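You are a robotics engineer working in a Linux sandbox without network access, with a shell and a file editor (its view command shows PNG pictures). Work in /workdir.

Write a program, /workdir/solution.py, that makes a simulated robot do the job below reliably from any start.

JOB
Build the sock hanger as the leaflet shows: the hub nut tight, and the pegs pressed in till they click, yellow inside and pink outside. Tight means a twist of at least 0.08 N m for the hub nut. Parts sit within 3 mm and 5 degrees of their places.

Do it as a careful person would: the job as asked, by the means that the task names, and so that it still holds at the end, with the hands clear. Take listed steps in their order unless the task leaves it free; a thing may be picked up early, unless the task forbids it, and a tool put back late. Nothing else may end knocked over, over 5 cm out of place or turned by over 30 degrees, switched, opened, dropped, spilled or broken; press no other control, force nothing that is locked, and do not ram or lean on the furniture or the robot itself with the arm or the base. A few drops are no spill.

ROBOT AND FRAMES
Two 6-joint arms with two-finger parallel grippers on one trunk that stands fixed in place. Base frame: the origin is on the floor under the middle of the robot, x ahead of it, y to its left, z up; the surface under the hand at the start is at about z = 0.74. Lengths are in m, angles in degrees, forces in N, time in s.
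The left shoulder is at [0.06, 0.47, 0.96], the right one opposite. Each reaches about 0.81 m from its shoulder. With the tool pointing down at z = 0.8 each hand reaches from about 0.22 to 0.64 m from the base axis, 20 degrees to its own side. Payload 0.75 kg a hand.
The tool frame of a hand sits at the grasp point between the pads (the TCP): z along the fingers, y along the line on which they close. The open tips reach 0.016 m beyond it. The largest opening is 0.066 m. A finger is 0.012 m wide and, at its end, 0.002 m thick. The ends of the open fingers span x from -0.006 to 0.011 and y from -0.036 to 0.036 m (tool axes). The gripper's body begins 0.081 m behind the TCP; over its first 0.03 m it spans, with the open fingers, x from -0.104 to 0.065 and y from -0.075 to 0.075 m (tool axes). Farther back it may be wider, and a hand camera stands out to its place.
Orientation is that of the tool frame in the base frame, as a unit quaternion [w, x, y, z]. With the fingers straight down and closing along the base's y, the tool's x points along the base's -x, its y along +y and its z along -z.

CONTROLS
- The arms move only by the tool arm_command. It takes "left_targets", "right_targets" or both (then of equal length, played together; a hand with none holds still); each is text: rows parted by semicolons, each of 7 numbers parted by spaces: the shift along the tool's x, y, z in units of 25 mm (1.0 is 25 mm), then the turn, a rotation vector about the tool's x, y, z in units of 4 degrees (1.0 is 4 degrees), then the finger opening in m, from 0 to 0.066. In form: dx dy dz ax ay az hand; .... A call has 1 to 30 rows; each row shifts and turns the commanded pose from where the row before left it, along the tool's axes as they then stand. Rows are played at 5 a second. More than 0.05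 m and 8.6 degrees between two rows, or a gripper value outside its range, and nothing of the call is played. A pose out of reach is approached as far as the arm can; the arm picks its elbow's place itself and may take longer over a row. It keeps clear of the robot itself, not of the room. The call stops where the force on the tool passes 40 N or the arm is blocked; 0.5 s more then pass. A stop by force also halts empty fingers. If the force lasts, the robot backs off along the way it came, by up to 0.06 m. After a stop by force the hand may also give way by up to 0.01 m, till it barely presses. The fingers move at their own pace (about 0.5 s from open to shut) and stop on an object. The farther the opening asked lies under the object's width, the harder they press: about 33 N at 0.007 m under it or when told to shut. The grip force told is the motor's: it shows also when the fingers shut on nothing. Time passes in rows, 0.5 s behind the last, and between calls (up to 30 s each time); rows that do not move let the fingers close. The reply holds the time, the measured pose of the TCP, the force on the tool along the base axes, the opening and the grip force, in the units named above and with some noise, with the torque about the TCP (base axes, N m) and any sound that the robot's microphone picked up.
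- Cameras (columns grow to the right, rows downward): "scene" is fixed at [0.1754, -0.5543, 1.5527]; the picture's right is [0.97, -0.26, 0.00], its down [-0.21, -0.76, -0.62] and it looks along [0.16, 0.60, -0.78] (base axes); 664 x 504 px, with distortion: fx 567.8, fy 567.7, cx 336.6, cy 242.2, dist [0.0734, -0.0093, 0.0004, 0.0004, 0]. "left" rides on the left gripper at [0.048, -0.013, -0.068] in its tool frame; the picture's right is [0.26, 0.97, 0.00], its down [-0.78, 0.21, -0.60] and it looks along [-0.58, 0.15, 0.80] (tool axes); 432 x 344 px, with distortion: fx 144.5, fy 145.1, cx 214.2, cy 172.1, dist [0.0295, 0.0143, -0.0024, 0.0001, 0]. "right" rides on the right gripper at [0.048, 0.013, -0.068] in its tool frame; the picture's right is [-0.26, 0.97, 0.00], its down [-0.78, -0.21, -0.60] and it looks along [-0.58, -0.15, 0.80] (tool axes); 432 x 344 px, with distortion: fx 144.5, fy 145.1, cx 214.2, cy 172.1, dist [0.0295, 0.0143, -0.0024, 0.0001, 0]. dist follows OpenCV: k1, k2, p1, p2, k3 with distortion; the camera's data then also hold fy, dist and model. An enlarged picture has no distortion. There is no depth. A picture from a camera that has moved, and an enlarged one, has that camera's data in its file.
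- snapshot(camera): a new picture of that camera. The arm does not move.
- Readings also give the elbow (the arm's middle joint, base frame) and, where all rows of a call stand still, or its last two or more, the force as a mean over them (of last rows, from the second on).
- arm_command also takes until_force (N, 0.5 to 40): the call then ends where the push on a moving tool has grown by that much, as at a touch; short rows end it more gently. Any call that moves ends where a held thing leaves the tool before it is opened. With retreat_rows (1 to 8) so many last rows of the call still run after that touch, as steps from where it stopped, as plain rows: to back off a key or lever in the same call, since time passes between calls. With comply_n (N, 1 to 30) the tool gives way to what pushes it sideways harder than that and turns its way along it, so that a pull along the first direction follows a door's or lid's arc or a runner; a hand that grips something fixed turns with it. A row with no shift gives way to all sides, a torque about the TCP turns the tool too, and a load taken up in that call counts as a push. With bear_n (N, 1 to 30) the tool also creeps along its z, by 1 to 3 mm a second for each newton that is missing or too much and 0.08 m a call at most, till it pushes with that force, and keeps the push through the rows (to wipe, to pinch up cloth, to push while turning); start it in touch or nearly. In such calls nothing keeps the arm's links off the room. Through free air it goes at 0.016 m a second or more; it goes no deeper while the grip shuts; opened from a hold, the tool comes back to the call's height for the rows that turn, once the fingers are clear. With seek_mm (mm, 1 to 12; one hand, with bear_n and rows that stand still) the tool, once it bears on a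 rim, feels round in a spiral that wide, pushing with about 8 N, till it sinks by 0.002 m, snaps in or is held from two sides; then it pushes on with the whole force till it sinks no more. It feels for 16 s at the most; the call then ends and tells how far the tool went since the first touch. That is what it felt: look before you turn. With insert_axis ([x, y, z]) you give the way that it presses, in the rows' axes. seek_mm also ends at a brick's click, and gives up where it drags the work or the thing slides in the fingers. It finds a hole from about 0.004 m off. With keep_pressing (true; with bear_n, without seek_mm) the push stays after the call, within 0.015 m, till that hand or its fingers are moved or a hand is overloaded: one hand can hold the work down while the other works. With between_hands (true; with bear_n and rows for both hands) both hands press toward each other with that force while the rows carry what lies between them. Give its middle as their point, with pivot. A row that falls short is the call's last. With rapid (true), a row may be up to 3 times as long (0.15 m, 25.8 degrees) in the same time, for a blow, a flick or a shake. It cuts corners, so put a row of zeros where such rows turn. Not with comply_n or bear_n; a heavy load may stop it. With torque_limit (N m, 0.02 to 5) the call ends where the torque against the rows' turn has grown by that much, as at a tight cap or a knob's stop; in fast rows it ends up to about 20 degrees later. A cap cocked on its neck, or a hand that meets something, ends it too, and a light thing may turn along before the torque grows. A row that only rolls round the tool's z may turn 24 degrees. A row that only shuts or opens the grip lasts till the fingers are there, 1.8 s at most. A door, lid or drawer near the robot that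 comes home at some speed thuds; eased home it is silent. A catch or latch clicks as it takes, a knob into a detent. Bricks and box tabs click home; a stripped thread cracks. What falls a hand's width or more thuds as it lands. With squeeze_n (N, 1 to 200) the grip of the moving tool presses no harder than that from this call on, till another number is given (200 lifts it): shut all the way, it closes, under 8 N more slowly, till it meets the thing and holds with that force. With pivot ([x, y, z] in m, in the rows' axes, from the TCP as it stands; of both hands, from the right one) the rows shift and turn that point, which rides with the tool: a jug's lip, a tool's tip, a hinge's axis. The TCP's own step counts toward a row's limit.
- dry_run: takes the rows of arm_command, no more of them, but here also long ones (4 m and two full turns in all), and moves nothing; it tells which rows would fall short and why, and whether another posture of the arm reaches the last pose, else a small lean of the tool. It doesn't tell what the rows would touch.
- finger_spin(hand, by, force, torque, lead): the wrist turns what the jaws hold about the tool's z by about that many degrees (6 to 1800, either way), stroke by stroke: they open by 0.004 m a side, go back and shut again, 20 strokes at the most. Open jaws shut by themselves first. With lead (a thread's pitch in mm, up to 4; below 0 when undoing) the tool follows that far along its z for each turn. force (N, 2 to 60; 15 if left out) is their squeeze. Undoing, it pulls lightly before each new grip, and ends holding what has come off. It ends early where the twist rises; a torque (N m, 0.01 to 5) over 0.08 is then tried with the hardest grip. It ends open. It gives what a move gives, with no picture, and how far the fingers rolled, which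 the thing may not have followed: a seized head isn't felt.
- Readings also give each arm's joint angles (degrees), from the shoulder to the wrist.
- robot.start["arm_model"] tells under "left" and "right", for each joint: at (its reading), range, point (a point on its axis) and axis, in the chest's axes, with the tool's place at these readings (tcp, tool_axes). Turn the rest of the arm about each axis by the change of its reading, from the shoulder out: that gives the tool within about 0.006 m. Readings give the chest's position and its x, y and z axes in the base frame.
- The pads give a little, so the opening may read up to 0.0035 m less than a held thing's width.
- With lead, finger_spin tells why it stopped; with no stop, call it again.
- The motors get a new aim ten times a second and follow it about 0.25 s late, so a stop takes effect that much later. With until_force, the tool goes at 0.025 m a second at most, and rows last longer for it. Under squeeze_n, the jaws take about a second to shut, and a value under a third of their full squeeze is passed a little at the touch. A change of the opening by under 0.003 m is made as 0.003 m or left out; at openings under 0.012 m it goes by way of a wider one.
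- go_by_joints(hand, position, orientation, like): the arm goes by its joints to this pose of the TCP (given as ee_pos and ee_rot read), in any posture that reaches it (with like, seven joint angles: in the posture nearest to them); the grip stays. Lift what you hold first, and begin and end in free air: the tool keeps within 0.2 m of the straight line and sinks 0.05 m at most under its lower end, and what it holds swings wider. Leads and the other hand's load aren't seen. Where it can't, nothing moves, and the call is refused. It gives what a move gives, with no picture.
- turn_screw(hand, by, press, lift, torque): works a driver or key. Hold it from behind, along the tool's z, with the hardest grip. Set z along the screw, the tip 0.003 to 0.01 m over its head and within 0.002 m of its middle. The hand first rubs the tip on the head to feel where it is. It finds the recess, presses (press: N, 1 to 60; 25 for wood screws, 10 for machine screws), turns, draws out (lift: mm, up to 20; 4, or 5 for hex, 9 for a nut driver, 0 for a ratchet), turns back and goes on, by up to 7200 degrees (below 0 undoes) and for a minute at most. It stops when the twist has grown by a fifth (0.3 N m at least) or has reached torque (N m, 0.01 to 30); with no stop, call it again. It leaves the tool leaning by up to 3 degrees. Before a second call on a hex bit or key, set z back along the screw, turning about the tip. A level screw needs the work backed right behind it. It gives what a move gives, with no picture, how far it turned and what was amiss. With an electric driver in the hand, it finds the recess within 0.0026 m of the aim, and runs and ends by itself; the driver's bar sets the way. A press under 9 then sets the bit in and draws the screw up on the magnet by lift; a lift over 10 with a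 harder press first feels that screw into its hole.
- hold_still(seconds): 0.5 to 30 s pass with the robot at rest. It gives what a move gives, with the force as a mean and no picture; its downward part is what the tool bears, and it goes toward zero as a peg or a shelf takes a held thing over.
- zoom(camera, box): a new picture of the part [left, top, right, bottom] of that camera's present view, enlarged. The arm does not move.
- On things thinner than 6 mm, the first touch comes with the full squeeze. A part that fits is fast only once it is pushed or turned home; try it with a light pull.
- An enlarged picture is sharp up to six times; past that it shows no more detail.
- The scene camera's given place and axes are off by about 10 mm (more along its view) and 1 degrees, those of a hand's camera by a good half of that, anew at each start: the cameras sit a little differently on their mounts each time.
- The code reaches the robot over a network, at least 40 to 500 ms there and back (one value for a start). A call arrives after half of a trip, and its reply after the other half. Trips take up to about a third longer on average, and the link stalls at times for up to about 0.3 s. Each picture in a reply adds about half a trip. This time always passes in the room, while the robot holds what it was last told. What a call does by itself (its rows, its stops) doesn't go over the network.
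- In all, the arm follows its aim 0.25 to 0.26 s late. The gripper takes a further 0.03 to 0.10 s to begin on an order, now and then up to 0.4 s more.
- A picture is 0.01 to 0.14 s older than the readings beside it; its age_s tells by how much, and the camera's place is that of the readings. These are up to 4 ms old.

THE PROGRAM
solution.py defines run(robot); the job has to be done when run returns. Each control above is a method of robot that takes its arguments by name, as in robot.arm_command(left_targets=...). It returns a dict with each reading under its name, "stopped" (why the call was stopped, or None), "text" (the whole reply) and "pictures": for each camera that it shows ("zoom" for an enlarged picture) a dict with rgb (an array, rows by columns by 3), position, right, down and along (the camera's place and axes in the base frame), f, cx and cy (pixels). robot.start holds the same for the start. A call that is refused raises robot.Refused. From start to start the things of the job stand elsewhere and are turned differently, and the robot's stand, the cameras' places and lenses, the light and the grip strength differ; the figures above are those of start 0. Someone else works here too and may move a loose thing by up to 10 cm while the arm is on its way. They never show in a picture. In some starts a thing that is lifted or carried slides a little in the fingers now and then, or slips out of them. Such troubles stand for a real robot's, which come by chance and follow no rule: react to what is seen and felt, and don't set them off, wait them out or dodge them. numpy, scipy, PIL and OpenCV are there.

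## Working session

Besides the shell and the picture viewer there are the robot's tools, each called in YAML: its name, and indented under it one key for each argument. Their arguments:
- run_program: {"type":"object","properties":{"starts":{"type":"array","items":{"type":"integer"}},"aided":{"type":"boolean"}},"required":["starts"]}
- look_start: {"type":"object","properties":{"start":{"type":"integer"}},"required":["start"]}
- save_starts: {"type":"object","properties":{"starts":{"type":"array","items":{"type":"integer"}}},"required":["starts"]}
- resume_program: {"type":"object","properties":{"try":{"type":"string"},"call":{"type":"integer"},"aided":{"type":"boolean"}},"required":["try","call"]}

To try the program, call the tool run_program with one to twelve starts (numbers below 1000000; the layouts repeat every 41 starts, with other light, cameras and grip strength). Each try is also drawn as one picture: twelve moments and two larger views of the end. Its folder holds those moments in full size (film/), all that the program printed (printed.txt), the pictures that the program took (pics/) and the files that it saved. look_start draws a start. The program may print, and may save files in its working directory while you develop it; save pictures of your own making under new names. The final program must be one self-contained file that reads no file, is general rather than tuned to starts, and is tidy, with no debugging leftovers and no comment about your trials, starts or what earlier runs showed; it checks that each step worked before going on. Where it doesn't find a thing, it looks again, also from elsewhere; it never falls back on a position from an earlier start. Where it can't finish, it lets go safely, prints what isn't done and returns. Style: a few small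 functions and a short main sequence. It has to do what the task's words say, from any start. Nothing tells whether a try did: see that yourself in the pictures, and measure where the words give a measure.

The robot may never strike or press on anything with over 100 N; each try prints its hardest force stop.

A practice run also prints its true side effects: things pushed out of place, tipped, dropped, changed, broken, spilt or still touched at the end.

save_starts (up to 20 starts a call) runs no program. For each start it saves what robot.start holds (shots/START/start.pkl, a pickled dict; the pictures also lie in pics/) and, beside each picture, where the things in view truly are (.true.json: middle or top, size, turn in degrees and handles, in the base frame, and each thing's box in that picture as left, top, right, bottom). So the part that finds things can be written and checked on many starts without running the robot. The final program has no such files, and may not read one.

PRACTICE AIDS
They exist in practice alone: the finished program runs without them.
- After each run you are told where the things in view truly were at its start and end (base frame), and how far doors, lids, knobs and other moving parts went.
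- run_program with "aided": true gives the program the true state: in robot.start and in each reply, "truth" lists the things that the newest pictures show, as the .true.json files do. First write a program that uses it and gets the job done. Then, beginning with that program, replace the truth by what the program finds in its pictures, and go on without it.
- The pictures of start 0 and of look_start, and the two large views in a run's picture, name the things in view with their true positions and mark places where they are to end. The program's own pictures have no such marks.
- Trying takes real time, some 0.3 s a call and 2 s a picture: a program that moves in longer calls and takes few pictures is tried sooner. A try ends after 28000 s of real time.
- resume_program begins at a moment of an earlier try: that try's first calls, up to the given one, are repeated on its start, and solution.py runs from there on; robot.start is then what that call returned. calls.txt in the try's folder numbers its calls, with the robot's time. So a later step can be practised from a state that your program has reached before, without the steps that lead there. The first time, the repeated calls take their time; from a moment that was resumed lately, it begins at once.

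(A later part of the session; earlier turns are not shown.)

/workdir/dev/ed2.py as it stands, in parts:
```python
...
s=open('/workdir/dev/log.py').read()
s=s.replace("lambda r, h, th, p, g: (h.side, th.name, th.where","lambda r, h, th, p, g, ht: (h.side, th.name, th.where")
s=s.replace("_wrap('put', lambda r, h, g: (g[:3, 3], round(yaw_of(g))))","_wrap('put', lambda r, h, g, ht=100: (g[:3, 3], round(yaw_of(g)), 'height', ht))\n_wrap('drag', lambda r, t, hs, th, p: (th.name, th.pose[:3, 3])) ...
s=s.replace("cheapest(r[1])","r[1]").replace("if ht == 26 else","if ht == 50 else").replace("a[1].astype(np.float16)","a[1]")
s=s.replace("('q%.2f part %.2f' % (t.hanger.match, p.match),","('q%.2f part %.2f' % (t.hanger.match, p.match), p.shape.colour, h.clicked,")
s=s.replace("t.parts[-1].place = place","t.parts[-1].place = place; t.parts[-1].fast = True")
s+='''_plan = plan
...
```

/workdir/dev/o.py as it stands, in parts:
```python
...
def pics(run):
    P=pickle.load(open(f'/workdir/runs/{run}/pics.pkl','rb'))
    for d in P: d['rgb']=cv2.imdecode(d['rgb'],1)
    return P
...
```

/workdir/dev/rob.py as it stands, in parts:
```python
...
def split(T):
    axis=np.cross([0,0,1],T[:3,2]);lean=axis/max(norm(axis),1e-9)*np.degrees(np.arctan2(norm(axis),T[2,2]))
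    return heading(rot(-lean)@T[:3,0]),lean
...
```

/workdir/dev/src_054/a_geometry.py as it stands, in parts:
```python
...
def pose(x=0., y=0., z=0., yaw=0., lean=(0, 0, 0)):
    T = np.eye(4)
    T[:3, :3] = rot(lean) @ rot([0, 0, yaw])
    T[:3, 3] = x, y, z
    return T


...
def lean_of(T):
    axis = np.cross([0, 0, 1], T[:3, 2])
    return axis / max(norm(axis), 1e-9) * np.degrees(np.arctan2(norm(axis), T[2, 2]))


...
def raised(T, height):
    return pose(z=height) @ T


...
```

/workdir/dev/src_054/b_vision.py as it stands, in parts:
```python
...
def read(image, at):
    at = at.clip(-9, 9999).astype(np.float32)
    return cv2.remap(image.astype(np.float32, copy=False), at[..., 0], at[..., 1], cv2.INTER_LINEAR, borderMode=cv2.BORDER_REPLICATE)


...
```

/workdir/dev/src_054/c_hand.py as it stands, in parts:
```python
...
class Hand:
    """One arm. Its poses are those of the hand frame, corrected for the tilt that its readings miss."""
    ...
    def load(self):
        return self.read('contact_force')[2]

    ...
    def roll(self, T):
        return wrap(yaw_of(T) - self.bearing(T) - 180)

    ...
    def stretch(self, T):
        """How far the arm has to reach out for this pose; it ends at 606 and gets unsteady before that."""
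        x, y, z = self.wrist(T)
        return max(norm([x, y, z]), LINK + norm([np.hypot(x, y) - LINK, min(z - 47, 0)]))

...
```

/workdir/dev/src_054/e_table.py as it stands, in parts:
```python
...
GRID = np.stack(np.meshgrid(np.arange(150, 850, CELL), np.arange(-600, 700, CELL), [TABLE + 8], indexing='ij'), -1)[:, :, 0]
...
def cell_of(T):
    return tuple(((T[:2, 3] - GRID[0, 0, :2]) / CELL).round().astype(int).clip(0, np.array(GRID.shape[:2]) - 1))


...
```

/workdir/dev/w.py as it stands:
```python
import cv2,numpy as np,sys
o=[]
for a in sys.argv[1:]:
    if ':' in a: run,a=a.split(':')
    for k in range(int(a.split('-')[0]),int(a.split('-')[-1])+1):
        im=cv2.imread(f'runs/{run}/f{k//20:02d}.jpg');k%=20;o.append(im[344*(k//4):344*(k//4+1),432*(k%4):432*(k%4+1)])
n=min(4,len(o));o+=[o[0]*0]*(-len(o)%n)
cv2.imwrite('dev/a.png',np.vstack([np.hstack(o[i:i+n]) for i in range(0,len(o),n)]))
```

```bash
cd /workdir; grep -n "did not stay" -B40 -A12 runs/054_start128/log.txt | cut -c1-260 | head -90; grep -n ">>" runs/054_start128/log.txt | cut -c1-200 | grep -v snap | head -20
```

```text
296-  hover f401 t1877 right peg board q0.67 lean 0 stretch 525 off [0.6 1.8 0. ]
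297-  take f401 t1885 right peg board [424.4 -89.8 757.3] q0.67 gap 10.9 lean 0 [0.2 1.2 0.4]
298-   follow right hub f402 True q0.87 [ 2.6  0.3 -1.2  0. ]
299-  compare f405 t1892 [-7.8  4.  73.1] q0.65 0.80 F2 [ 0.6 -0.7 -0.2]
300-  compare f407 t1897 [-3.1 -2.8 22.8] q0.91 0.81 F2 [ 0.5 -0.6  0.3]
301-   >> 1905.2 ['heard: snap']
302- inspect hub f410 t1927 [402.1  95. ] True q0.82 right [400.9  94.9 739.7] 39 [ 3.3  1.1  0.5 -0.6 -4.3 -3.8]
303-  leave f410 t1927 q0.82 part 0.92 pink True [ 0.   0.   0.  -0.1 -0.  -0. ]
304-== set_peg call 1494 t1927
305-   plan None calls 17 cpu 0.1 [ 469.1 -229.5] (20, 20)
306-   plan None calls 0 cpu 0.0 [ 469.1 -229.5] (999, 0)
307- inspect hub f413 t1947 [400.9  94.9] True q0.83 left [406.2  92.  743.7] 39 [ 3.2  1.6  0.4 -0.5 -4.  -3.4]
308-   follow left hub f414 True q0.85 [ 1.1 -1.3  0.7  1.1]
309-  hover f415 t1962 left hub q0.80 lean 0 stretch 514 off [-1.   0.6  0.9]
310-  take f415 t1968 left hub [406.5  90.3 760. ] q0.80 gap 30.0 lean 0 [ 0.5  1.3 -0.6]
311-  set_down f415 t1972 [ 1.  -3.9 12.8 -1.2 -0.4 -0.2] F-1
312-  put f415 t1977 [405.   95.  755.3] 15 height 14
313- inspect hub f418 t1986 [405.  95.] True q0.85 left [405.4  93.  743.6] 108 [ 3.6  2.4  0.4 -0.2 -4.  -3.5]
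314- inspect hub f421 t2001 [405.4  93. ] True q0.84 right [400.   98.  740.9] 108 [ 3.4  1.8  0.2 -0.4 -4.5 -3.7]
315-   tilt right f422 [ 2.4 -0.9] [0.1 0.4]
316-   follow right peg board f422 True q0.81 [0.  1.3 0.8 0.9]
317-  hover f423 t2016 right peg board q0.63 lean 0 stretch 547 off [1.2 1.4 7.3]
318-  take f423 t2024 right peg board [474.  -93.8 757.9] q0.63 gap 10.9 lean 0 [ 1.3  0.8 -6.5]
319-   follow right hub f424 True q0.88 [-4.8 -2.3 -2.3  0.1]
320-  compare f428 t2030 [-3.6 -2.3 73.1] q0.59 0.84 F2 [ 1.  -7.1 -1.3]
321-  compare f430 t2036 [ 2.1  0.2 19.8] q0.87 0.91 F2 [ 1.1 -7.5 -1. ]
322-   >> 2050.8 ['stopped in row 2 (right hand): the force on the tool passed its limit at 40 N (the readings are from after the stop); the commanded pose is now the measured one']
323-  compare f432 t2052 [ 1.  -2.9  8. ] q0.92 0.89 F-0 [-0.2  2.9  3.7]
324-   follow right hub f433 True q0.82 [-0.5 -1.  -0.3 -0. ]
325-  compare f437 t2060 [ 0.7 -0.7 60.5] q0.47 0.80 F-2 [0.5 2.  1. ]
326-  compare f441 t2065 [-3.6 -5.6 36.2] q0.57 0.77 F2 [0.4 2.9 1.6]
327-   >> 2076.8 ['stopped in row 2 (right hand): the force on the tool passed its limit at 42 N (the readings are from after the stop); the commanded pose is now the measured one']
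328-  compare f443 t2078 [-1.3 -1.3  7.6] q0.91 0.87 F1 [-0.2  2.9  3.7]
329-  compare f445 t2080 [-1.4 -1.4  7.3] q0.89 0.91 F4 [-0.1  2.9  3.7]
330-  compare f447 t2090 [-1.5 -1.3  7.1] q0.88 0.85 F36 [-0.2  3.   3.8]
331-  compare f449 t2105 [-1.8 -1.9  7.2] q0.92 0.87 F37 [-0.1  2.9  3.8]
332-   >> 2119.2 ['stopped in row 2 (right hand): the force on the tool passed its limit at 42 N (the readings are from after the stop); the commanded pose is now the measured one']
333-  compare f451 t2120 [-2.2 -2.4  8.5] q0.90 0.87 F0 [-0.4  3.5  3.8]
334-   >> 2121.7 ['heard: thud']
335- inspect hub f454 t2138 [403.4 101.3] True q0.80 right [401.   97.8 741.3] 108 [ 3.5  2.1  0.2  0.6 -4.3 -3.5]
336:a part did not stay in its seat; trying again
337-== set_peg call 1700 t2138
338- inspect hub f457 t2152 [401.   97.8] True q0.86 left [405.7  93.8 743.5] 108 [ 3.6  2.5  0.4  0.7 -4.  -3.4]
339- inspect peg board f459 t2162 [ 421.9 -161. ] True q0.77 right [ 417.2 -154.6  739.4] -2 
340- inspect hub f462 t2171 [405.7  93.8] True q0.83 right [400.2  97.9 740.8] 108 [ 3.4  2.   0.2  0.5 -4.4 -3.6]
341-   follow right peg board f463 True q0.88 [-1.4 -6.5  0.4 -0.3]
342-  hover f464 t2185 right peg board q0.79 lean 0 stretch 471 off [-0.8 -0.7 -0.4]
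343-  take f464 t2193 right peg board [ 463.4 -232.4  756.7] q0.79 gap 10.9 lean 0 [-0.5 -0.6  0.8]
344-   follow right hub f465 True q0.83 [ 3.4 -0.7 -1.1  0. ]
345-  compare f468 t2201 [-6.3  8.3 72.6] q0.69 0.84 F2 [-0.7  1.4 -0.1]
346-  compare f470 t2206 [-2.6 -2.3 20.6] q0.88 0.82 F2 [-1.   1.4  0. ]
347-   >> 2212.7 ['heard: snap']
348- inspect hub f473 t2234 [399.5  94.3] True q0.82 right [400.4  95.2 740.4] 108 [ 5.2  1.9  1.9 -0.6 -3.8 -4.6]
55:   >> 381.1 ['stopped in row 1 (left hand): the held thing left the tool; the commanded pose is now the measured one']
141:   >> 957.5 ['stopped in row 18 (left hand): the torque grew by the amount asked; the commanded pose is now the measured one']
322:   >> 2050.8 ['stopped in row 2 (right hand): the force on the tool passed its limit at 40 N (the readings are from after the stop); the commanded pose is now the measured one']
327:   >> 2076.8 ['stopped in row 2 (right hand): the force on the tool passed its limit at 42 N (the readings are from after the stop); the commanded pose is now the measured one']
332:   >> 2119.2 ['stopped in row 2 (right hand): the force on the tool passed its limit at 42 N (the readings are from after the stop); the commanded pose is now the measured one']
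334:   >> 2121.7 ['heard: thud']
```

```bash
cd /workdir; python dev/w.py 054_start128:422-424 428 430 432 437 441 443 445 451 454
```

```text
(no output)
```

View /workdir/dev/a.png

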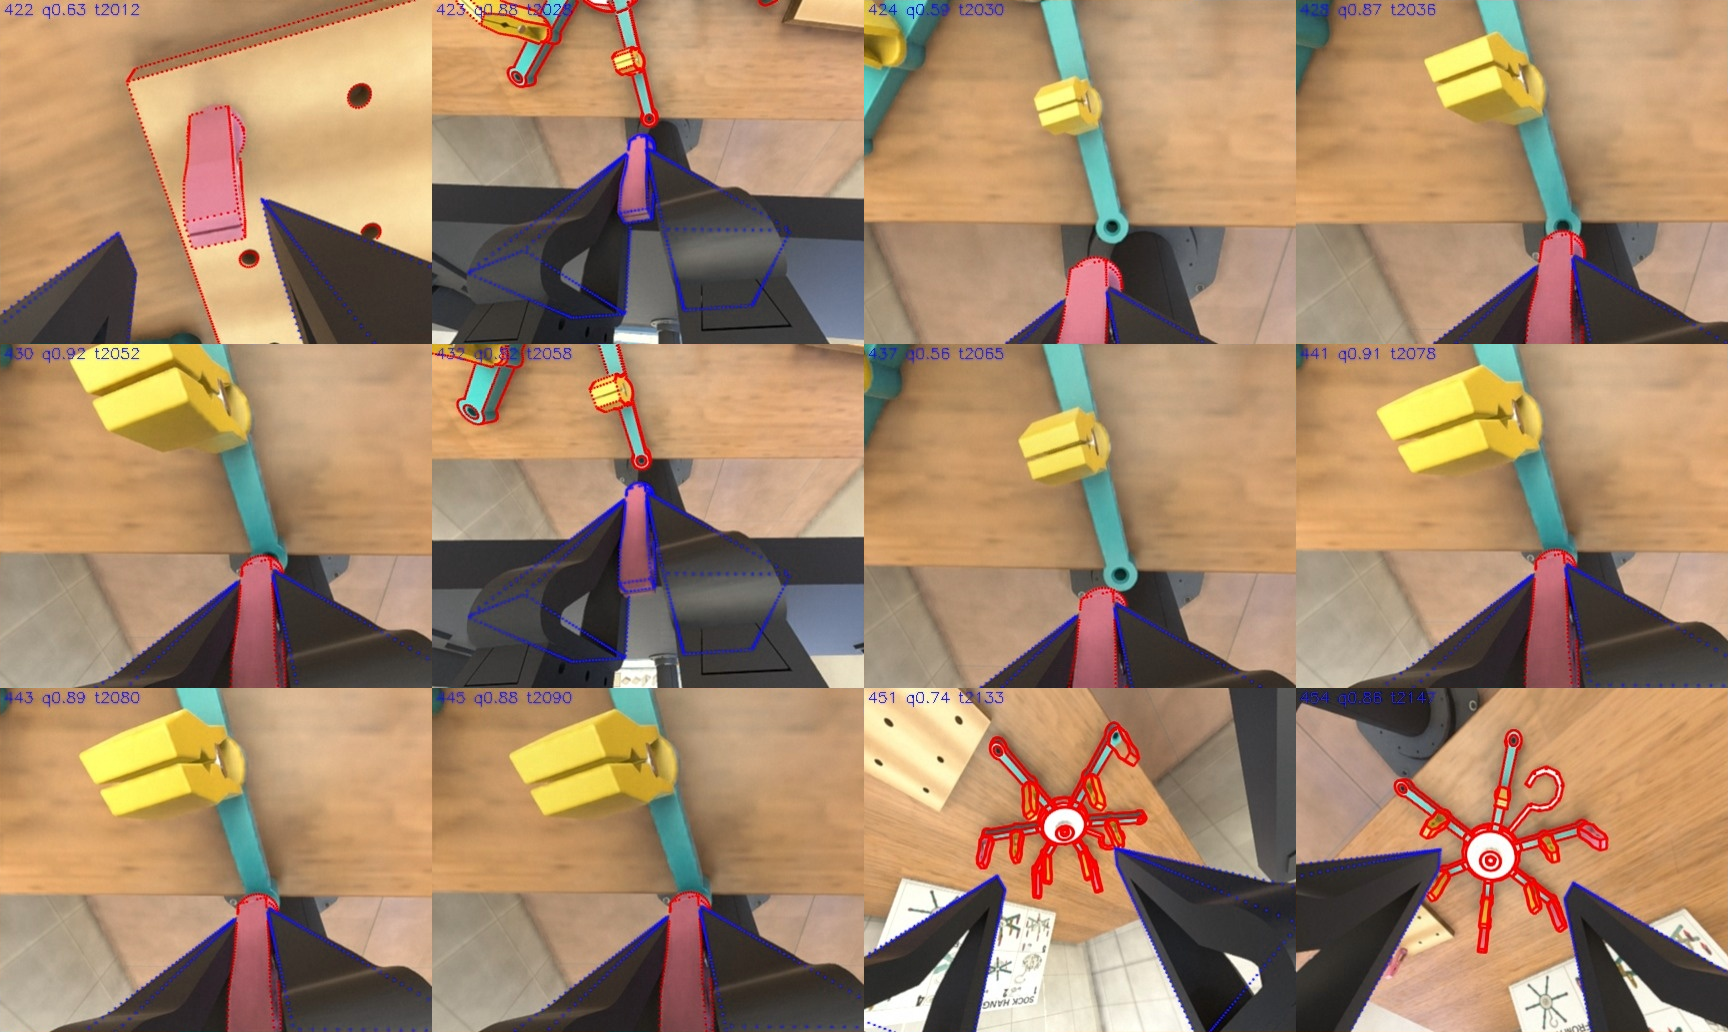

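```bash
cd /workdir; cat > dev/pg.py <<'E'
import glob,re,sys
tot=0
for f in sorted(sum([glob.glob(f'runs/{b}_start*/log.txt') for b in sys.argv[1:]],[])):
    blocks=re.split(r'(?m)^== ',open(f).read())
    for b in blocks:
        if b.startswith('set_peg'):
            tot+=1
            n=len(re.findall(r'compare f',b))
            if n>2:
                print(f, b.split('\n')[0])
                for l in b.split('\n'):
                    if 'compare' in l or '>>' in l or 'take' in l and 'peg' in l or 'hover' in l and 'peg' in l: print('    ',l[:130])
print(tot)
E
python dev/pg.py 048 049 050 052 054 | head -150; grep -n "choose_site" runs/054_start128/log.txt; grep -n tilts -B2 runs/054_start128/log.txt
```

```text
runs/048_start67/log.txt set_peg call 909 t1575
       hover f284 t1594 left peg board q0.85 lean 14 stretch 567 off [ 0.1  1.  -0.9]
       take f284 t1603 left peg board [441.2  23.8 755.6] q0.85 gap 10.9 lean 14 [-0.2  0.8  1.7]
       compare f288 t1615 [-10.1   3.   55. ] q0.72 0.80 F2 [-0.   1.4  0.7]
       compare f290 t1620 [-0.4  0.  22.9] q0.91 0.82 F2 [-0.6  2.2  1.1]
       compare f292 t1637 [-2.6  0.2  9.3] q0.94 0.78 F-1 [ 0.5  3.2 -3. ]
       compare f296 t1648 [-4.1 -2.2 58.4] q0.69 0.88 F-3 [-0.   3.8 -1. ]
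       compare f298 t1654 [-1.5 -3.4 29.7] q0.89 0.89 F2 [-0.9  5.3 -1.5]
        >> 1664.0 ['heard: snap']
runs/052_start109/log.txt set_peg call 1402 t1796
       hover f363 t1883 right peg board q0.75 lean 7 stretch 531 off [-0.2 -1.  -1.4]
       take f363 t1890 right peg board [ 534.2 -177.5  758. ] q0.75 gap 10.9 lean 7 [-0.3 -1.3  1.8]
       compare f367 t1902 [ 2.3  4.7 76.9] q0.74 0.83 F1 [-1.5  2.8  0.5]
       compare f369 t1907 [-5.   0.1 21. ] q0.83 0.78 F2 [-1.5  2.7  0.4]
       compare f371 t1927 [ 2.6 -3.5  7.1] q0.81 0.86 F0 [-1.4  3.6  2. ]
       compare f374 t1934 [ 3.  -1.1 52.2] q0.80 0.80 F-4 [-1.5  4.6  1.9]
       compare f376 t1938 [-5.7  6.  42.3] q0.84 0.81 F2 [-1.5  4.5  2.5]
        >> 1947.7 ['heard: snap']
runs/054_start125/log.txt set_peg call 1483 t2444
       hover f380 t2568 right peg board q0.86 lean 7 stretch 555 off [2.1 0.9 2. ]
       take f380 t2575 right peg board [499.7 -89.  758.6] q0.86 gap 10.9 lean 7 [ 1.5  0.4 -1.3]
       compare f384 t2590 [ 3.   3.7 73.5] q0.77 0.96 F0 [ 1.9 -3.5  0.2]
       compare f386 t2596 [-4.  -2.6 20.3] q0.92 0.92 F2 [ 1.8 -3.   0.3]
       compare f389 t2620 [0.7 3.6 9.1] q0.80 0.87 F2 [0.3 4.  7.1]
       compare f394 t2633 [ 3.7 -2.2 50.7] q0.49 0.88 F-2 [ 1.5 -0.1  0.6]
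       compare f397 t2638 [-3.8  4.2 32.6] q0.66 0.88 F1 [ 1.8 -1.7  0.7]
       compare f400 t2661 [-1.1 -1.8  8.7] q0.77 0.91 F1 [0.2 3.9 7.3]
       compare f405 t2672 [ 3.1  0.9 57.2] q0.45 0.88 F-2 [0.2 3.9 7.3]
       compare f409 t2678 [-4.   6.2 31.9] q0.61 0.87 F1 [ 1.9 -1.3  0.5]
       compare f412 t2700 [-0.2 -1.3  7.9] q0.78 0.92 F-0 [0.3 3.9 7.1]
       compare f414 t2705 [1.4 0.3 6.4] q0.81 0.85 F4 [0.2 3.9 6.9]
        >> 2715.2 ['heard: snap']
runs/054_start128/log.txt set_peg call 1494 t1927
       hover f423 t2016 right peg board q0.63 lean 0 stretch 547 off [1.2 1.4 7.3]
       take f423 t2024 right peg board [474.  -93.8 757.9] q0.63 gap 10.9 lean 0 [ 1.3  0.8 -6.5]
       compare f428 t2030 [-3.6 -2.3 73.1] q0.59 0.84 F2 [ 1.  -7.1 -1.3]
       compare f430 t2036 [ 2.1  0.2 19.8] q0.87 0.91 F2 [ 1.1 -7.5 -1. ]
        >> 2050.8 ['stopped in row 2 (right hand): the force on the tool passed its limit at 40 N (the readings are from after the stop
       compare f432 t2052 [ 1.  -2.9  8. ] q0.92 0.89 F-0 [-0.2  2.9  3.7]
       compare f437 t2060 [ 0.7 -0.7 60.5] q0.47 0.80 F-2 [0.5 2.  1. ]
       compare f441 t2065 [-3.6 -5.6 36.2] q0.57 0.77 F2 [0.4 2.9 1.6]
        >> 2076.8 ['stopped in row 2 (right hand): the force on the tool passed its limit at 42 N (the readings are from after the stop
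       compare f443 t2078 [-1.3 -1.3  7.6] q0.91 0.87 F1 [-0.2  2.9  3.7]
       compare f445 t2080 [-1.4 -1.4  7.3] q0.89 0.91 F4 [-0.1  2.9  3.7]
       compare f447 t2090 [-1.5 -1.3  7.1] q0.88 0.85 F36 [-0.2  3.   3.8]
       compare f449 t2105 [-1.8 -1.9  7.2] q0.92 0.87 F37 [-0.1  2.9  3.8]
        >> 2119.2 ['stopped in row 2 (right hand): the force on the tool passed its limit at 42 N (the readings are from after the stop
       compare f451 t2120 [-2.2 -2.4  8.5] q0.90 0.87 F0 [-0.4  3.5  3.8]
        >> 2121.7 ['heard: thud']
runs/054_start156/log.txt set_peg call 822 t1531
       hover f287 t1552 left peg board q0.75 lean 21 stretch 556 off [-1.8  1.9 -0. ]
       take f287 t1561 left peg board [ 262.4 -106.2  760.4] q0.75 gap 11.0 lean 21 [-1.6  1.7 -0.3]
       compare f291 t1572 [-10.6  -8.7  65.8] q0.74 0.81 F2 [-1.6 -1.1  0.2]
       compare f294 t1578 [-0.8 -1.6 26.5] q0.77 0.75 F2 [-3.4  1.   0.9]
       compare f297 t1600 [ 3.  -2.   8.8] q0.73 0.80 F-2 [-1.7 -1.3 -0.3]
       compare f301 t1610 [ 0.   3.5 54.6] q0.73 0.75 F-3 [-1.9 -0.6 -0.2]
       compare f304 t1616 [-1.3 -8.7 32. ] q0.77 0.80 F2 [-2.2 -0.2  0.4]
        >> 1630.5 ['heard: snap']
388
144:  choose_site f255 t972 right [405.  95. 748.]
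6- inspect peg board f9 t63 [ 445. -150.] True q0.88 right [ 412.2 -157.9  738.7] 0 
7- inspect nut f12 t96 [570. -70.] True q0.77 right [581.5 -88.5 742.7] -1 
8:tilts [array([5.5, 0.4, 0. ]), array([-1.2,  0.5,  0. ])]
```

```bash
cd /workdir; python - <<'E'
import pickle,numpy as np,glob
exec(open('dev/src_054/a_geometry.py').read()); 
src=''.join(open(f).read() for f in sorted(glob.glob('dev/src_054/[a-y]_*.py'))); exec(src)
import re
for f in sorted(glob.glob('runs/05[24]_start*/states.pkl')):
    S=pickle.load(open(f,'rb'))
    pg=[s for s in S if s[0]=='set_peg']
    if not pg: continue
    site=pg[0][3][1]; room=pg[0][2]['room']
    c=cell_of(pose(*site))
    col=room[:,c[1]]; near=GRID[np.flatnonzero(col>0)[0],0,0]
    print(f.split('/')[1], int(f.split('start')[1].split('/')[0])%41, pg[0][3][0], site[:2], 'room %.0f'%room[c], 'near edge',near, 'hub-edge', site[0]-near)
E
python dev/w.py 054_start128:10-14
```

```text
052_start100 18 right [370.  25.] room 160 near edge 215.0 hub-edge 155.0
052_start103 21 right [375. -25.] room 165 near edge 215.0 hub-edge 160.0
052_start106 24 right [355. -85.] room 182 near edge 175.0 hub-edge 180.0
052_start109 27 right [330. 125.] room 160 near edge 175.0 hub-edge 155.0
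052_start112 30 right [355.  30.] room 165 near edge 170.0 hub-edge 185.0
052_start82 0 right [355.  45.] room 195 near edge 165.0 hub-edge 190.0
052_start87 5 right [405.  95.] room 160 near edge 250.0 hub-edge 155.0
052_start88 6 right [360. -80.] room 160 near edge 205.0 hub-edge 155.0
052_start91 9 right [355.  65.] room 200 near edge 160.0 hub-edge 195.0
052_start93 11 right [325. 100.] room 160 near edge 170.0 hub-edge 155.0
054_start125 2 right [360.  85.] room 160 near edge 205.0 hub-edge 155.0
054_start128 5 right [405.  95.] room 160 near edge 250.0 hub-edge 155.0
054_start133 10 right [425.  45.] room 160 near edge 270.0 hub-edge 155.0
054_start135 12 right [360. -15.] room 200 near edge 165.0 hub-edge 195.0
054_start149 26 left [425. 280.] room 190 near edge 240.0 hub-edge 185.0
054_start154 31 right [450.  25.] room 160 near edge 295.0 hub-edge 155.0
054_start155 32 right [355.  65.] room 185 near edge 175.0 hub-edge 180.0
054_start156 33 right [315. 165.] room 160 near edge 150.0 hub-edge 165.0
054_start157 34 right [355.  25.] room 196 near edge 160.0 hub-edge 195.0
054_start160 37 right [355. -75.] room 202 near edge 155.0 hub-edge 200.0
```

View /workdir/dev/a.png

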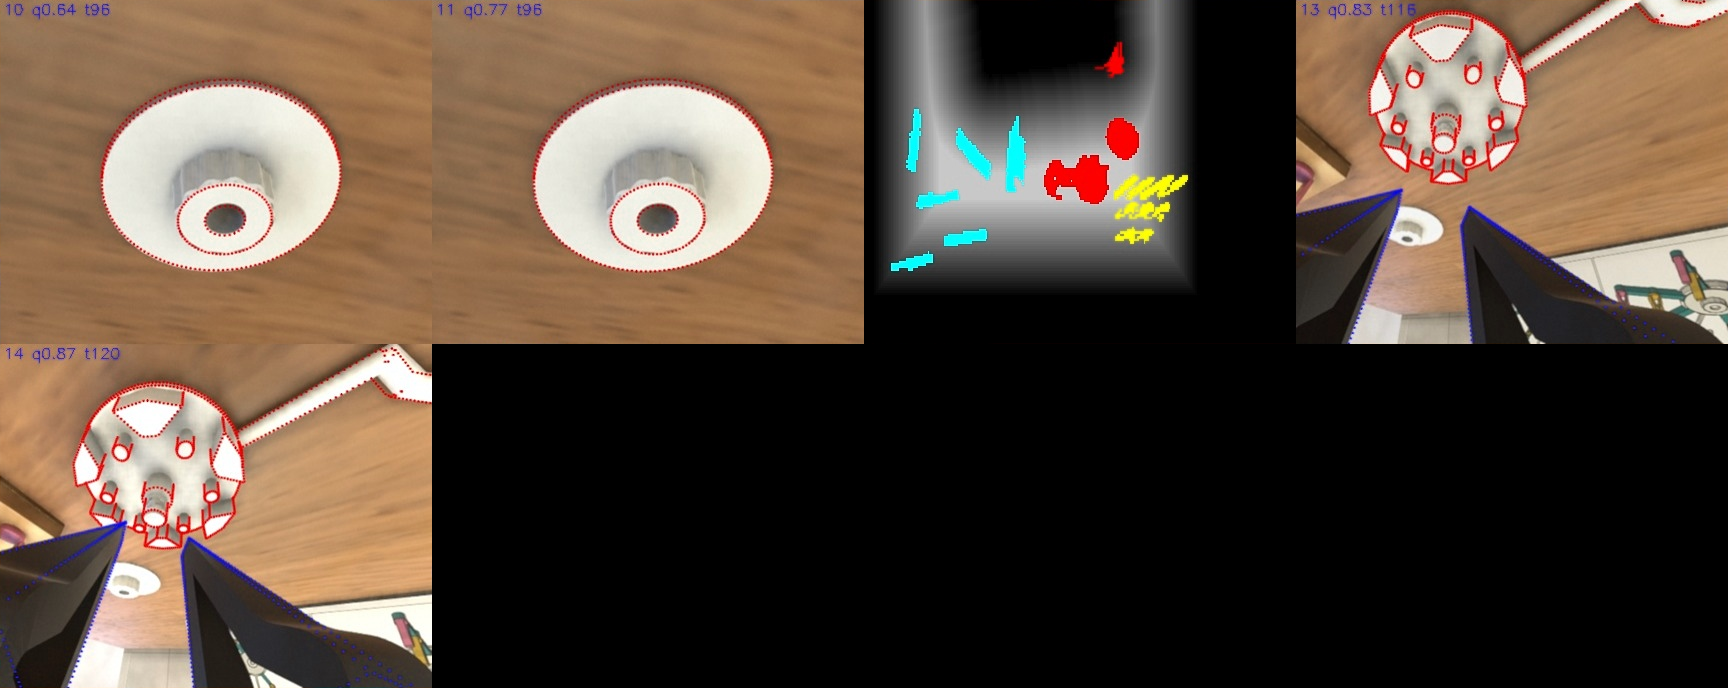

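View /workdir/runs/054_start128/film.png

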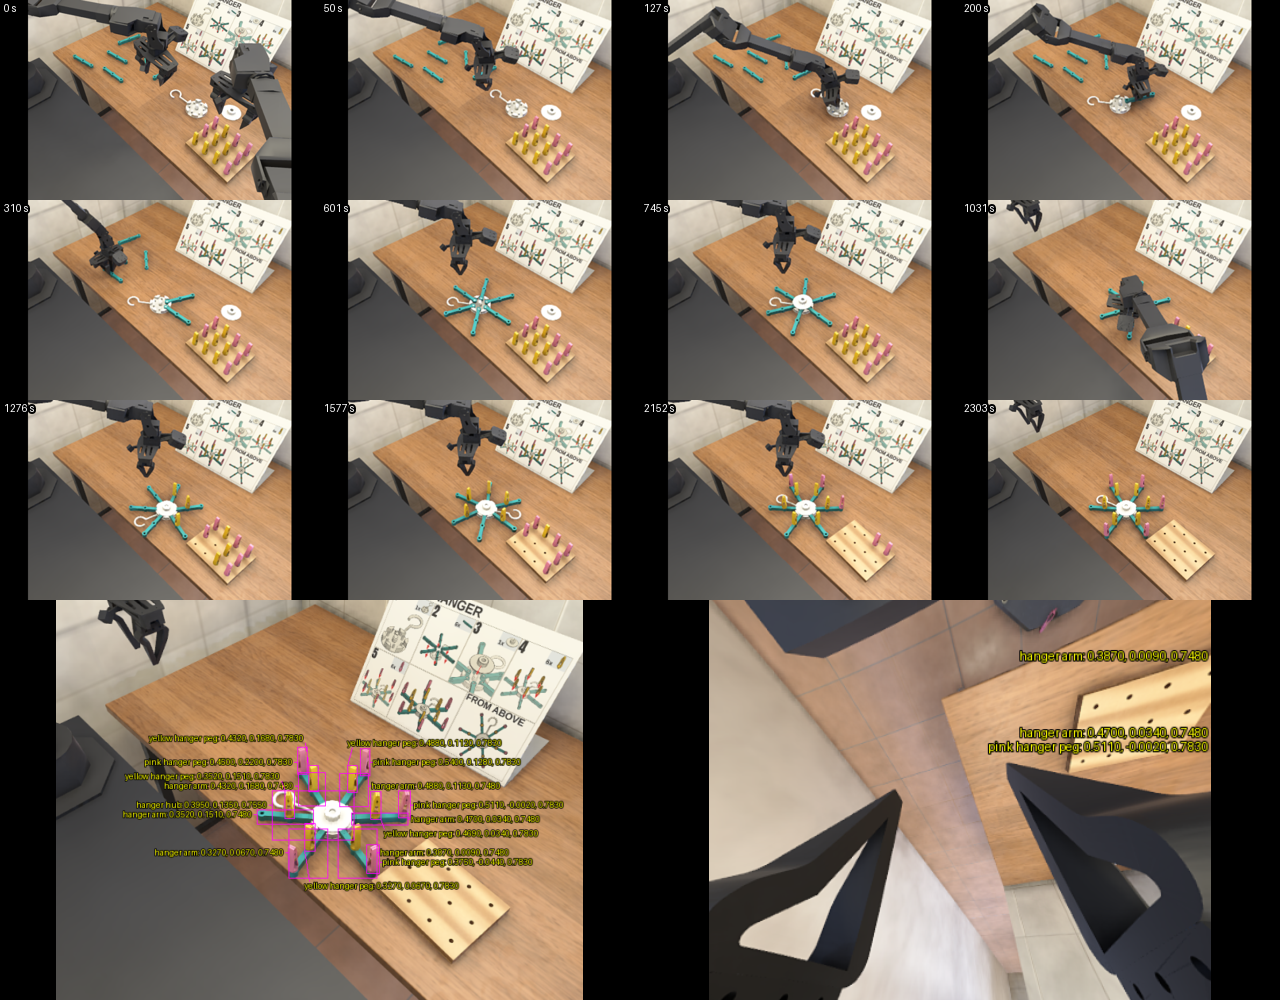

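```bash
cd /workdir; cat > dev/pg2.py <<'E'
import glob,re,sys,pickle,numpy as np
src=''.join(open(f).read() for f in sorted(glob.glob('dev/src_054/[a-y]_*.py'))); exec(src)
rows=[]
for f in sorted(sum([glob.glob(f'runs/{b}_start*/log.txt') for b in sys.argv[1:]],[])):
    d=f.rsplit('/',1)[0]
    try: P=pickle.load(open(d+'/pics.pkl','rb')); S=pickle.load(open(d+'/states.pkl','rb'))
    except Exception as e: continue
    pg=[s for s in S if s[0]=='set_peg']
    if not pg: continue
    room=pg[0][2]['room']
    for b in re.split(r'(?m)^== ',open(f).read()):
        if b.startswith('set_peg'):
            c=re.findall(r'compare f(\d+) t(\d+) \[(.*?)\] q(\S+) (\S+) F\S+ \[(.*?)\]',b)
            if len(c)<2: continue
            t=int(c[1][1]); p=min(P,key=lambda p:abs(p['clock']-t))
            h=Hand.__new__(Hand); h.sign=1 if p['side']=='left' else -1; h.shoulder=np.array([60.,470*h.sign,960]); h.tilt=np.eye(3)
            T=raised(p['at'],-22); off=np.array(c[1][2].split(),float); held=np.array(c[1][5].split(),float)
            rows.append((d[5:],p['side'],len(c)>2,T[0,3],T[1,3],h.stretch(T),norm(lean_of(T)),h.roll(T),room[cell_of(T)],*off,float(c[1][3]),float(c[1][4]),*held))
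A=np.array([r[2:] for r in rows],float)
np.set_printoptions(precision=1,suppress=True,linewidth=200)
print('miss x y stretch lean roll room off3 qheld qhanger held3')
for r,a in zip(rows,A):
    if a[0]: print(r[:2],a[1:])
print(len(A))
for name,k,bins in (('stretch',3,(0,450,500,530,545,555,565,600)),('room',6,(0,25,35,50,80,999)),('lean',4,(0,3,10,17,24,31,50))):
    for lo,hi in zip(bins,bins[1:]):
        m=(A[:,k]>=lo)&(A[:,k]<hi); print(name,lo,hi,m.sum(),int(A[m,0].sum()))
E
python dev/pg2.py 048 049 050 052 054
```

```text
miss x y stretch lean roll room off3 qheld qhanger held3
('048_start67', 'left') [396.8 528.  384.6  14.5 135.4 140.   -0.4   0.   22.9   0.9   0.8  -0.6   2.2   1.1]
('052_start109', 'right') [ 395.2    0.5  567.3    6.2 -115.7  225.5   -5.     0.1   21.     0.8    0.8   -1.5    2.7    0.4]
('054_start125', 'right') [ 412.9  -45.   542.7    6.9 -118.3  215.    -4.    -2.6   20.3    0.9    0.9    1.8   -3.     0.3]
('054_start128', 'right') [271.   57.9 565.2   0.9 129.6  25.    2.1   0.2  19.8   0.9   0.9   1.1  -7.5  -1. ]
('054_start156', 'left') [370.8 281.1 395.7  21.  104.5 200.   -0.8  -1.6  26.5   0.8   0.8  -3.4   1.    0.9]
372
stretch 0 450 42 2
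stretch 450 500 62 0
stretch 500 530 59 0
stretch 530 545 75 1
stretch 545 555 62 0
stretch 555 565 42 0
stretch 565 600 30 2
room 0 25 4 0
room 25 35 11 1
room 35 50 7 0
room 50 80 22 0
room 80 999 328 4
lean 0 3 256 1
lean 3 10 62 2
lean 10 17 35 1
lean 17 24 10 1
lean 24 31 3 0
lean 31 50 6 0
```

```bash
cd /workdir; grep -n "trying again" -B7 -A3 runs/054_start149/log.txt runs/054_start133/log.txt runs/054_start135/log.txt | cut -d/ -f2- | cut -c1-190; python dev/chk.py 054
```

```text
054_start149/log.txt-98-  hover f182 t684 right nut q0.61 lean 32 stretch 566 off [1.6 0.2 0.6]
054_start149/log.txt-99-  take f182 t692 right nut [582.6 -71.  736.3] q0.61 gap 29.9 lean 32 [1.  0.4 0.2]
054_start149/log.txt-100-  set_down f182 t699 [ 6.   1.3  0.3  0.3 -1.1 -0. ] F4
054_start149/log.txt-101-  put f182 t706 [535.    0.  738.6] 20 height 115
054_start149/log.txt-102- inspect nut f184 t718 [535.   0.] True q0.74 left [539.8  13.6 739.7] 22 
054_start149/log.txt-103-   plan None calls 0 cpu 0.0 [539.8  13.6] (25, 999)
054_start149/log.txt-104-   follow left nut f186 False q0.13 [-0.  0.  0.  0.]
054_start149/log.txt:105:the nut is not where it was; trying again
054_start149/log.txt-106-== start_nut call 523 t727
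054_start149/log.txt-107- inspect hub f189 t737 [431.8 464.8] True q0.85 left [431.7 464.7 741.8] 113 [-1.7 -1.  -1.3 -0.  -0.5 -0.3]
054_start149/log.txt-108- inspect nut f194 t749 [539.8  13.6] True q0.80 left [542.8  85.3 739.6] 21 
--
054_start149/log.txt-243-  hover f333 t1759 left hub q0.83 lean 0 stretch 413 off [-0.1 -0.4  0.6]
054_start149/log.txt-244-  take f333 t1766 left hub [455.5 457.1 757.5] q0.83 gap 29.2 lean 0 [ 0.2 -0.2 -0.3]
054_start149/log.txt-245-  set_down f333 t1772 [ 3.9  0.  -0.2  0.  -0.7  0.2] F4
054_start149/log.txt-246-  put f333 t1780 [425.  280.  756.9] -34 height 14
054_start149/log.txt-247- inspect hub f336 t1790 [425. 280.] True q0.84 left [428.6 280.4 741. ] 20 [13.4  8.1  9.7 11.6  3.5  4.9]
054_start149/log.txt-248-   plan None calls 0 cpu 0.0 [337.4 -65.2] (20, 20)
054_start149/log.txt-249-   follow left peg board f337 True q0.82 [-0.9 -2.6  1.4  1. ]
054_start149/log.txt:250:the peg board is not where it was; trying again
054_start149/log.txt-251-== set_peg call 1200 t1803
054_start149/log.txt-252- inspect hub f341 t1817 [428.6 280.4] True q0.84 left [428.4 279.8 740.9] 20 [13.4  8.1  9.6 11.6  3.5  4.9]
054_start149/log.txt-253- inspect peg board f343 t1823 [389.8   5.4] True q0.85 left [391.7   5.2 739.1] -2 
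--
054_start149/log.txt-257-  hover f345 t1850 left hub q0.78 lean 0 stretch 431 off [-0.8 -1.8 -0.3]
054_start149/log.txt-258-  take f345 t1857 left hub [428.  278.  757.2] q0.78 gap 29.8 lean 0 [-0.5 -1.6  0.7]
054_start149/log.txt-259-  set_down f345 t1860 [ 2.8 -2.5  7.6 -0.4 -0.8 -0. ] F-2
054_start149/log.txt-260-  put f345 t1867 [425.  280.  756.5] -14 height 14
054_start149/log.txt-261- inspect hub f348 t1876 [425. 280.] True q0.85 left [426.6 279.8 740.9] 40 [12.7  8.1 10.8 11.4  5.1  6.7]
054_start149/log.txt-262-   plan None calls 0 cpu 0.0 [339.4 -62.1] (20, 20)
054_start149/log.txt-263-   follow left peg board f349 True q0.76 [0.6 0.5 2.8 0.7]
054_start149/log.txt:264:the peg board is not where it was; trying again
054_start149/log.txt-265-== set_peg call 1285 t1890
054_start149/log.txt-266- inspect hub f353 t1904 [426.6 279.8] True q0.86 left [427.2 279.6 741. ] 40 [12.8  8.1 10.7 11.3  5.2  6.8]
054_start149/log.txt-267- inspect peg board f355 t1910 [390.3   5.3] True q0.85 left [391.5   4.7 739.8] -2 
--
054_start149/log.txt-271-  hover f357 t1937 left hub q0.81 lean 0 stretch 431 off [-0.  -0.3  0.2]
054_start149/log.txt-272-  take f357 t1944 left hub [426.  277.4 756.9] q0.81 gap 29.8 lean 0 [ 0.  -0.5  0.1]
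054_start149/log.txt-273-  set_down f357 t1947 [ 3.2  0.9 10.   0.3 -1.1 -0.7] F-1
054_start149/log.txt-274-  put f357 t1955 [425.  280.  756.6] -34 height 14
054_start149/log.txt-275- inspect hub f360 t1964 [425. 280.] True q0.86 left [429.2 280.4 741. ] 21 [12.2  8.7  8.5  9.4  5.7  6.7]
054_start149/log.txt-276-   plan None calls 0 cpu 0.0 [339.2 -62.5] (20, 20)
054_start149/log.txt-277-   follow left peg board f361 True q0.78 [0.5 0.3 2.2 1. ]
054_start149/log.txt:278:the peg board is not where it was; trying again
054_start149/log.txt-279-== set_peg call 1371 t1977
054_start149/log.txt-280- inspect hub f365 t1990 [429.2 280.4] True q0.86 left [428.5 280.6 740.7] 21 [12.1  8.6  8.6  9.4  5.6  6.6]
054_start149/log.txt-281- inspect peg board f367 t1997 [390.1   5.1] True q0.87 left [391.3   4.8 740. ] -2 
--
054_start133/log.txt-2-fingers right [ 5.5  1.9  2.3  0.1 -0.2  0.2] f4
054_start133/log.txt-3- inspect hub f7 t62 [430.  40.] True q0.79 left [447.9  47.2 738.4] 141 
054_start133/log.txt-4- inspect peg board f10 t75 [ 550. -205.] True q0.86 right [ 532.3 -221.9  737.9] -29 
054_start133/log.txt-5- inspect nut f12 t113 [605. -10.] True q0.70 right [612.  -25.6 737.9] 1 
054_start133/log.txt-6-tilts [array([-2.8, -0.5, -0. ]), array([ 2.2, -0.6, -0. ])]
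054_start133/log.txt-7-== seat_arm call 75 t113
054_start133/log.txt-8-   follow left hub f15 False q0.10 [0. 0. 0. 0.]
054_start133/log.txt:9:the hub is not where it was; trying again
054_start133/log.txt-10-== seat_arm call 90 t135
054_start133/log.txt-11- inspect hub f23 t148 [447.9  47.2] True q0.80 left [436.9 145.9 739.2] 137 
054_start133/log.txt-12- inspect arm f33 t165 [590.2 151.1] True q0.90 left [615.7 145.9 737. ] 2 (0, array([0., 0.]), 0)
--
054_start135/log.txt-23-  compare f46 t230 [-0.2 -0.2  1.3] q0.84 0.80 F6 [-0.1  2.5  0.7]
054_start135/log.txt-24- inspect hub f49 t244 [330.6  64.2] True q0.81 left [328.3  61.  740.8] -124 [0.8]
054_start135/log.txt-25-  leave f49 t244 q0.81 part 0.90 teal False [0.  0.  0.  0.  0.  0.8]
054_start135/log.txt-26-== seat_arm call 183 t244
054_start135/log.txt-27- inspect arm f59 t259 [485.4  83.4] True q0.93 left [507.5  92.3 739.6] 14 (0, array([0., 0.]), 0)
054_start135/log.txt-28-   plan None calls 0 cpu 0.0 [454.2  78.9] (25, 999)
054_start135/log.txt-29-   follow left arm f60 True q0.88 [ 1.2  1.1 -0.3 -0.1]
054_start135/log.txt:30:the arm is not where it was; trying again
054_start135/log.txt-31-== seat_arm call 205 t269
054_start135/log.txt-32- inspect hub f64 t276 [328.3  61. ] True q0.85 left [328.1  61.2 740.9] -124 [0.8]
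054_start135/log.txt-33- inspect arm f74 t291 [433.9 118.5] True q0.93 left [456.3 123.6 739.9] 8 (0, array([0., 0.]), 39)
054_start125 6 swing [1. 1. 0. 1. 1. 1.] nut [] pegs 9
    yellow off [0.6 0.8 0.5 1.4 1.2] yaw [-1.  0. -1.  1.  0.] z 783.0 tilt 0.0
    pink off [0.1 2.3 2.1 2.7] yaw [0. 0. 1. 2.] z 783.0 tilt 0.0
054_start128 6 swing [ 0.  1. -1.  3. -5. -6.] nut [] pegs 9
    yellow off [1.5 3.9 5.3 6.8 1.2] yaw [ 1.  2. -6. -5. -2.] z 783.0 tilt 0.0
    pink off [ 2.   1.4  7.2 10.2] yaw [ 0.  0.  2. -4.] z 783.0 tilt 1.0
054_start133 6 swing [ 1.  1.  0. -1.  0.  1.] nut [] pegs 9
    yellow off [0.9 0.3 0.6 0.6 1.2] yaw [-1. -3. -3. -2. -2.] z 783.0 tilt 1.0
    pink off [2.3 2.6 0.6 1.2] yaw [0. 1. 0. 0.] z 784.0 tilt 1.0
054_start135 6 swing [-1.  1.  1.  0.  1. -1.] nut [] pegs 9
    yellow off [0.4 1.6 0.3 0.7 0.7] yaw [ 1.  0.  0.  0. -1.] z 783.0 tilt 0.0
    pink off [1.5 1.5 0.7 1.7] yaw [1. 0. 0. 0.] z 783.0 tilt 0.0
054_start141 6 swing [  0.   0.  -3.  -4. -10.  -1.] nut [] pegs 9
    yellow off [416.3 465.6 503.6 478.9 428. ] yaw [-43. -43. -43. -43. -43.] z 783.0 tilt 0.0
    pink off [454.1 490.7 345.7 470.6] yaw [-43. -43. -43. -43.] z 783.0 tilt 0.0
054_start149 6 swing [0. 0. 1. 1. 0. 0.] nut [] pegs 9
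    yellow off [0.9 0.7 0.3 0.5 0.5] yaw [ 0.  1.  0. -1.  0.] z 784.0 tilt 0.0
    pink off [1.8 1.9 0.5 2.2] yaw [1. 1. 0. 0.] z 784.0 tilt 2.0
054_start154 6 swing [ 1.  1. -1.  0.  1.  1.] nut [] pegs 9
    yellow off [0.9 0.4 1.7 0.7 0.9] yaw [ 1.  1.  0.  2. -2.] z 783.0 tilt 0.0
    pink off [1.9 1.4 2.3 0.2] yaw [ 1. -2.  0. -1.] z 784.0 tilt 1.0
054_start155 6 swing [ 0. -1. -1. -1. -1.  1.] nut [] pegs 9
    yellow off [1.4 0.3 1.1 0.6 0.2] yaw [-2. -1. -1.  0.  0.] z 783.0 tilt 1.0
    pink off [0.7 0.7 2.3 0.8] yaw [ 1. -1. -2. -1.] z 783.0 tilt 0.0
054_start156 6 swing [1. 0. 1. 0. 2. 1.] nut [] pegs 9
    yellow off [0.9 0.5 1.8 1.7 0.8] yaw [-1.  0. -1.  0.  1.] z 783.0 tilt 1.0
    pink off [1.9 0.4 1.8 2.7] yaw [ 1. -1.  1.  0.] z 783.0 tilt 0.0
054_start157 6 swing [ 0.  0. -1.  0.  0.  0.] nut [] pegs 9
    yellow off [0.4 1.  0.7 0.6 0.6] yaw [ 0.  0. -1.  0.  0.] z 783.0 tilt 0.0
    pink off [0.9 1.6 0.4 1.3] yaw [-1.  0. -1. -1.] z 783.0 tilt 1.0
054_start160 6 swing [0. 1. 0. 2. 0. 0.] nut [] pegs 9
    yellow off [0.4 1.9 0.6 1.6 0.3] yaw [ 1.  1. -2.  0.  0.] z 783.0 tilt 1.0
    pink off [0.7 2.4 0.6 0.6] yaw [-1.  1.  1. -1.] z 783.0 tilt 1.0
054_start161 6 swing [ 1.  1.  2.  1.  2. 23.] nut [] pegs 9
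    yellow off [487.4 485.6 530.7 530.2 439.4] yaw [-63. -63. -63. -63. -63.] z 783.0 tilt 0.0
    pink off [534.  526.8 390.2 527.5] yaw [-63. -63. -63. -63.] z 783.0 tilt 0.0
```

```bash
cd /workdir; sed -n 279,300p runs/054_start149/log.txt | cut -c1-170; python dev/w.py 054_start149:336-337 348-349 360-361 371-374
```

```text
== set_peg call 1371 t1977
 inspect hub f365 t1990 [429.2 280.4] True q0.86 left [428.5 280.6 740.7] 21 [12.1  8.6  8.6  9.4  5.6  6.6]
 inspect peg board f367 t1997 [390.1   5.1] True q0.87 left [391.3   4.8 740. ] -2 
   plan None calls 0 cpu 0.0 [339.1 -62.5] (20, 20)
   plan None calls 0 cpu 0.0 [339.1 -62.5] (999, 0)
   follow left hub f368 True q0.90 [ 0.8 -1.8  0.5 -0.5]
  hover f369 t2023 left hub q0.77 lean 0 stretch 432 off [-0.1  0.1 -0.1]
  take f369 t2030 left hub [428.7 278.4 757. ] q0.77 gap 29.8 lean 0 [-0.1  0.1  0.8]
  set_down f369 t2033 [ 4.6 -1.9 11.2 -0.6 -1.4  0.1] F-0
  put f369 t2040 [425.  280.  756.3] -4 height 14
 inspect hub f372 t2049 [425. 280.] True q0.87 left [429.2 280.6 741.2] 51 [12.3  9.4  7.7  9.   5.4  6.3]
   plan None calls 0 cpu 0.0 [339.1 -62.5] (20, 20)
   follow left peg board f373 True q0.81 [ 0.5 -0.1  2.6  0.7]
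   >> 2067.2 ["left hand out of reach, approached as far as the arm can: row 18 (row 18: the arm would meet the robot's body; short by 0.004 m and 0.0 degrees)"]
  hover f374 t2067 left peg board q0.49 lean 28 stretch 566 off [ 3.9 -0.3  9.7]
  take f374 t2075 left peg board [338.2 -62.8 759.9] q0.49 gap 10.9 lean 28 [ -0.7  -1.1 -10.3]
   tilt left f375 [-2.2  2.8] [-1.9 -0.6]
   follow left hub f375 True q0.90 [-9.5  0.4 -0.9 -1.8]
  compare f378 t2090 [-0.4 -6.5 60.2] q0.80 0.80 F1 [-0.7 -9.7  0.3]
  compare f380 t2095 [ 1.9 -0.4 20.7] q0.90 0.78 F2 [ -1.3 -10.2   0.9]
   >> 2102.4 ['heard: snap']
   tilt left f382 [ 2.3 -1.5] [ 0.7 -3. ]
```

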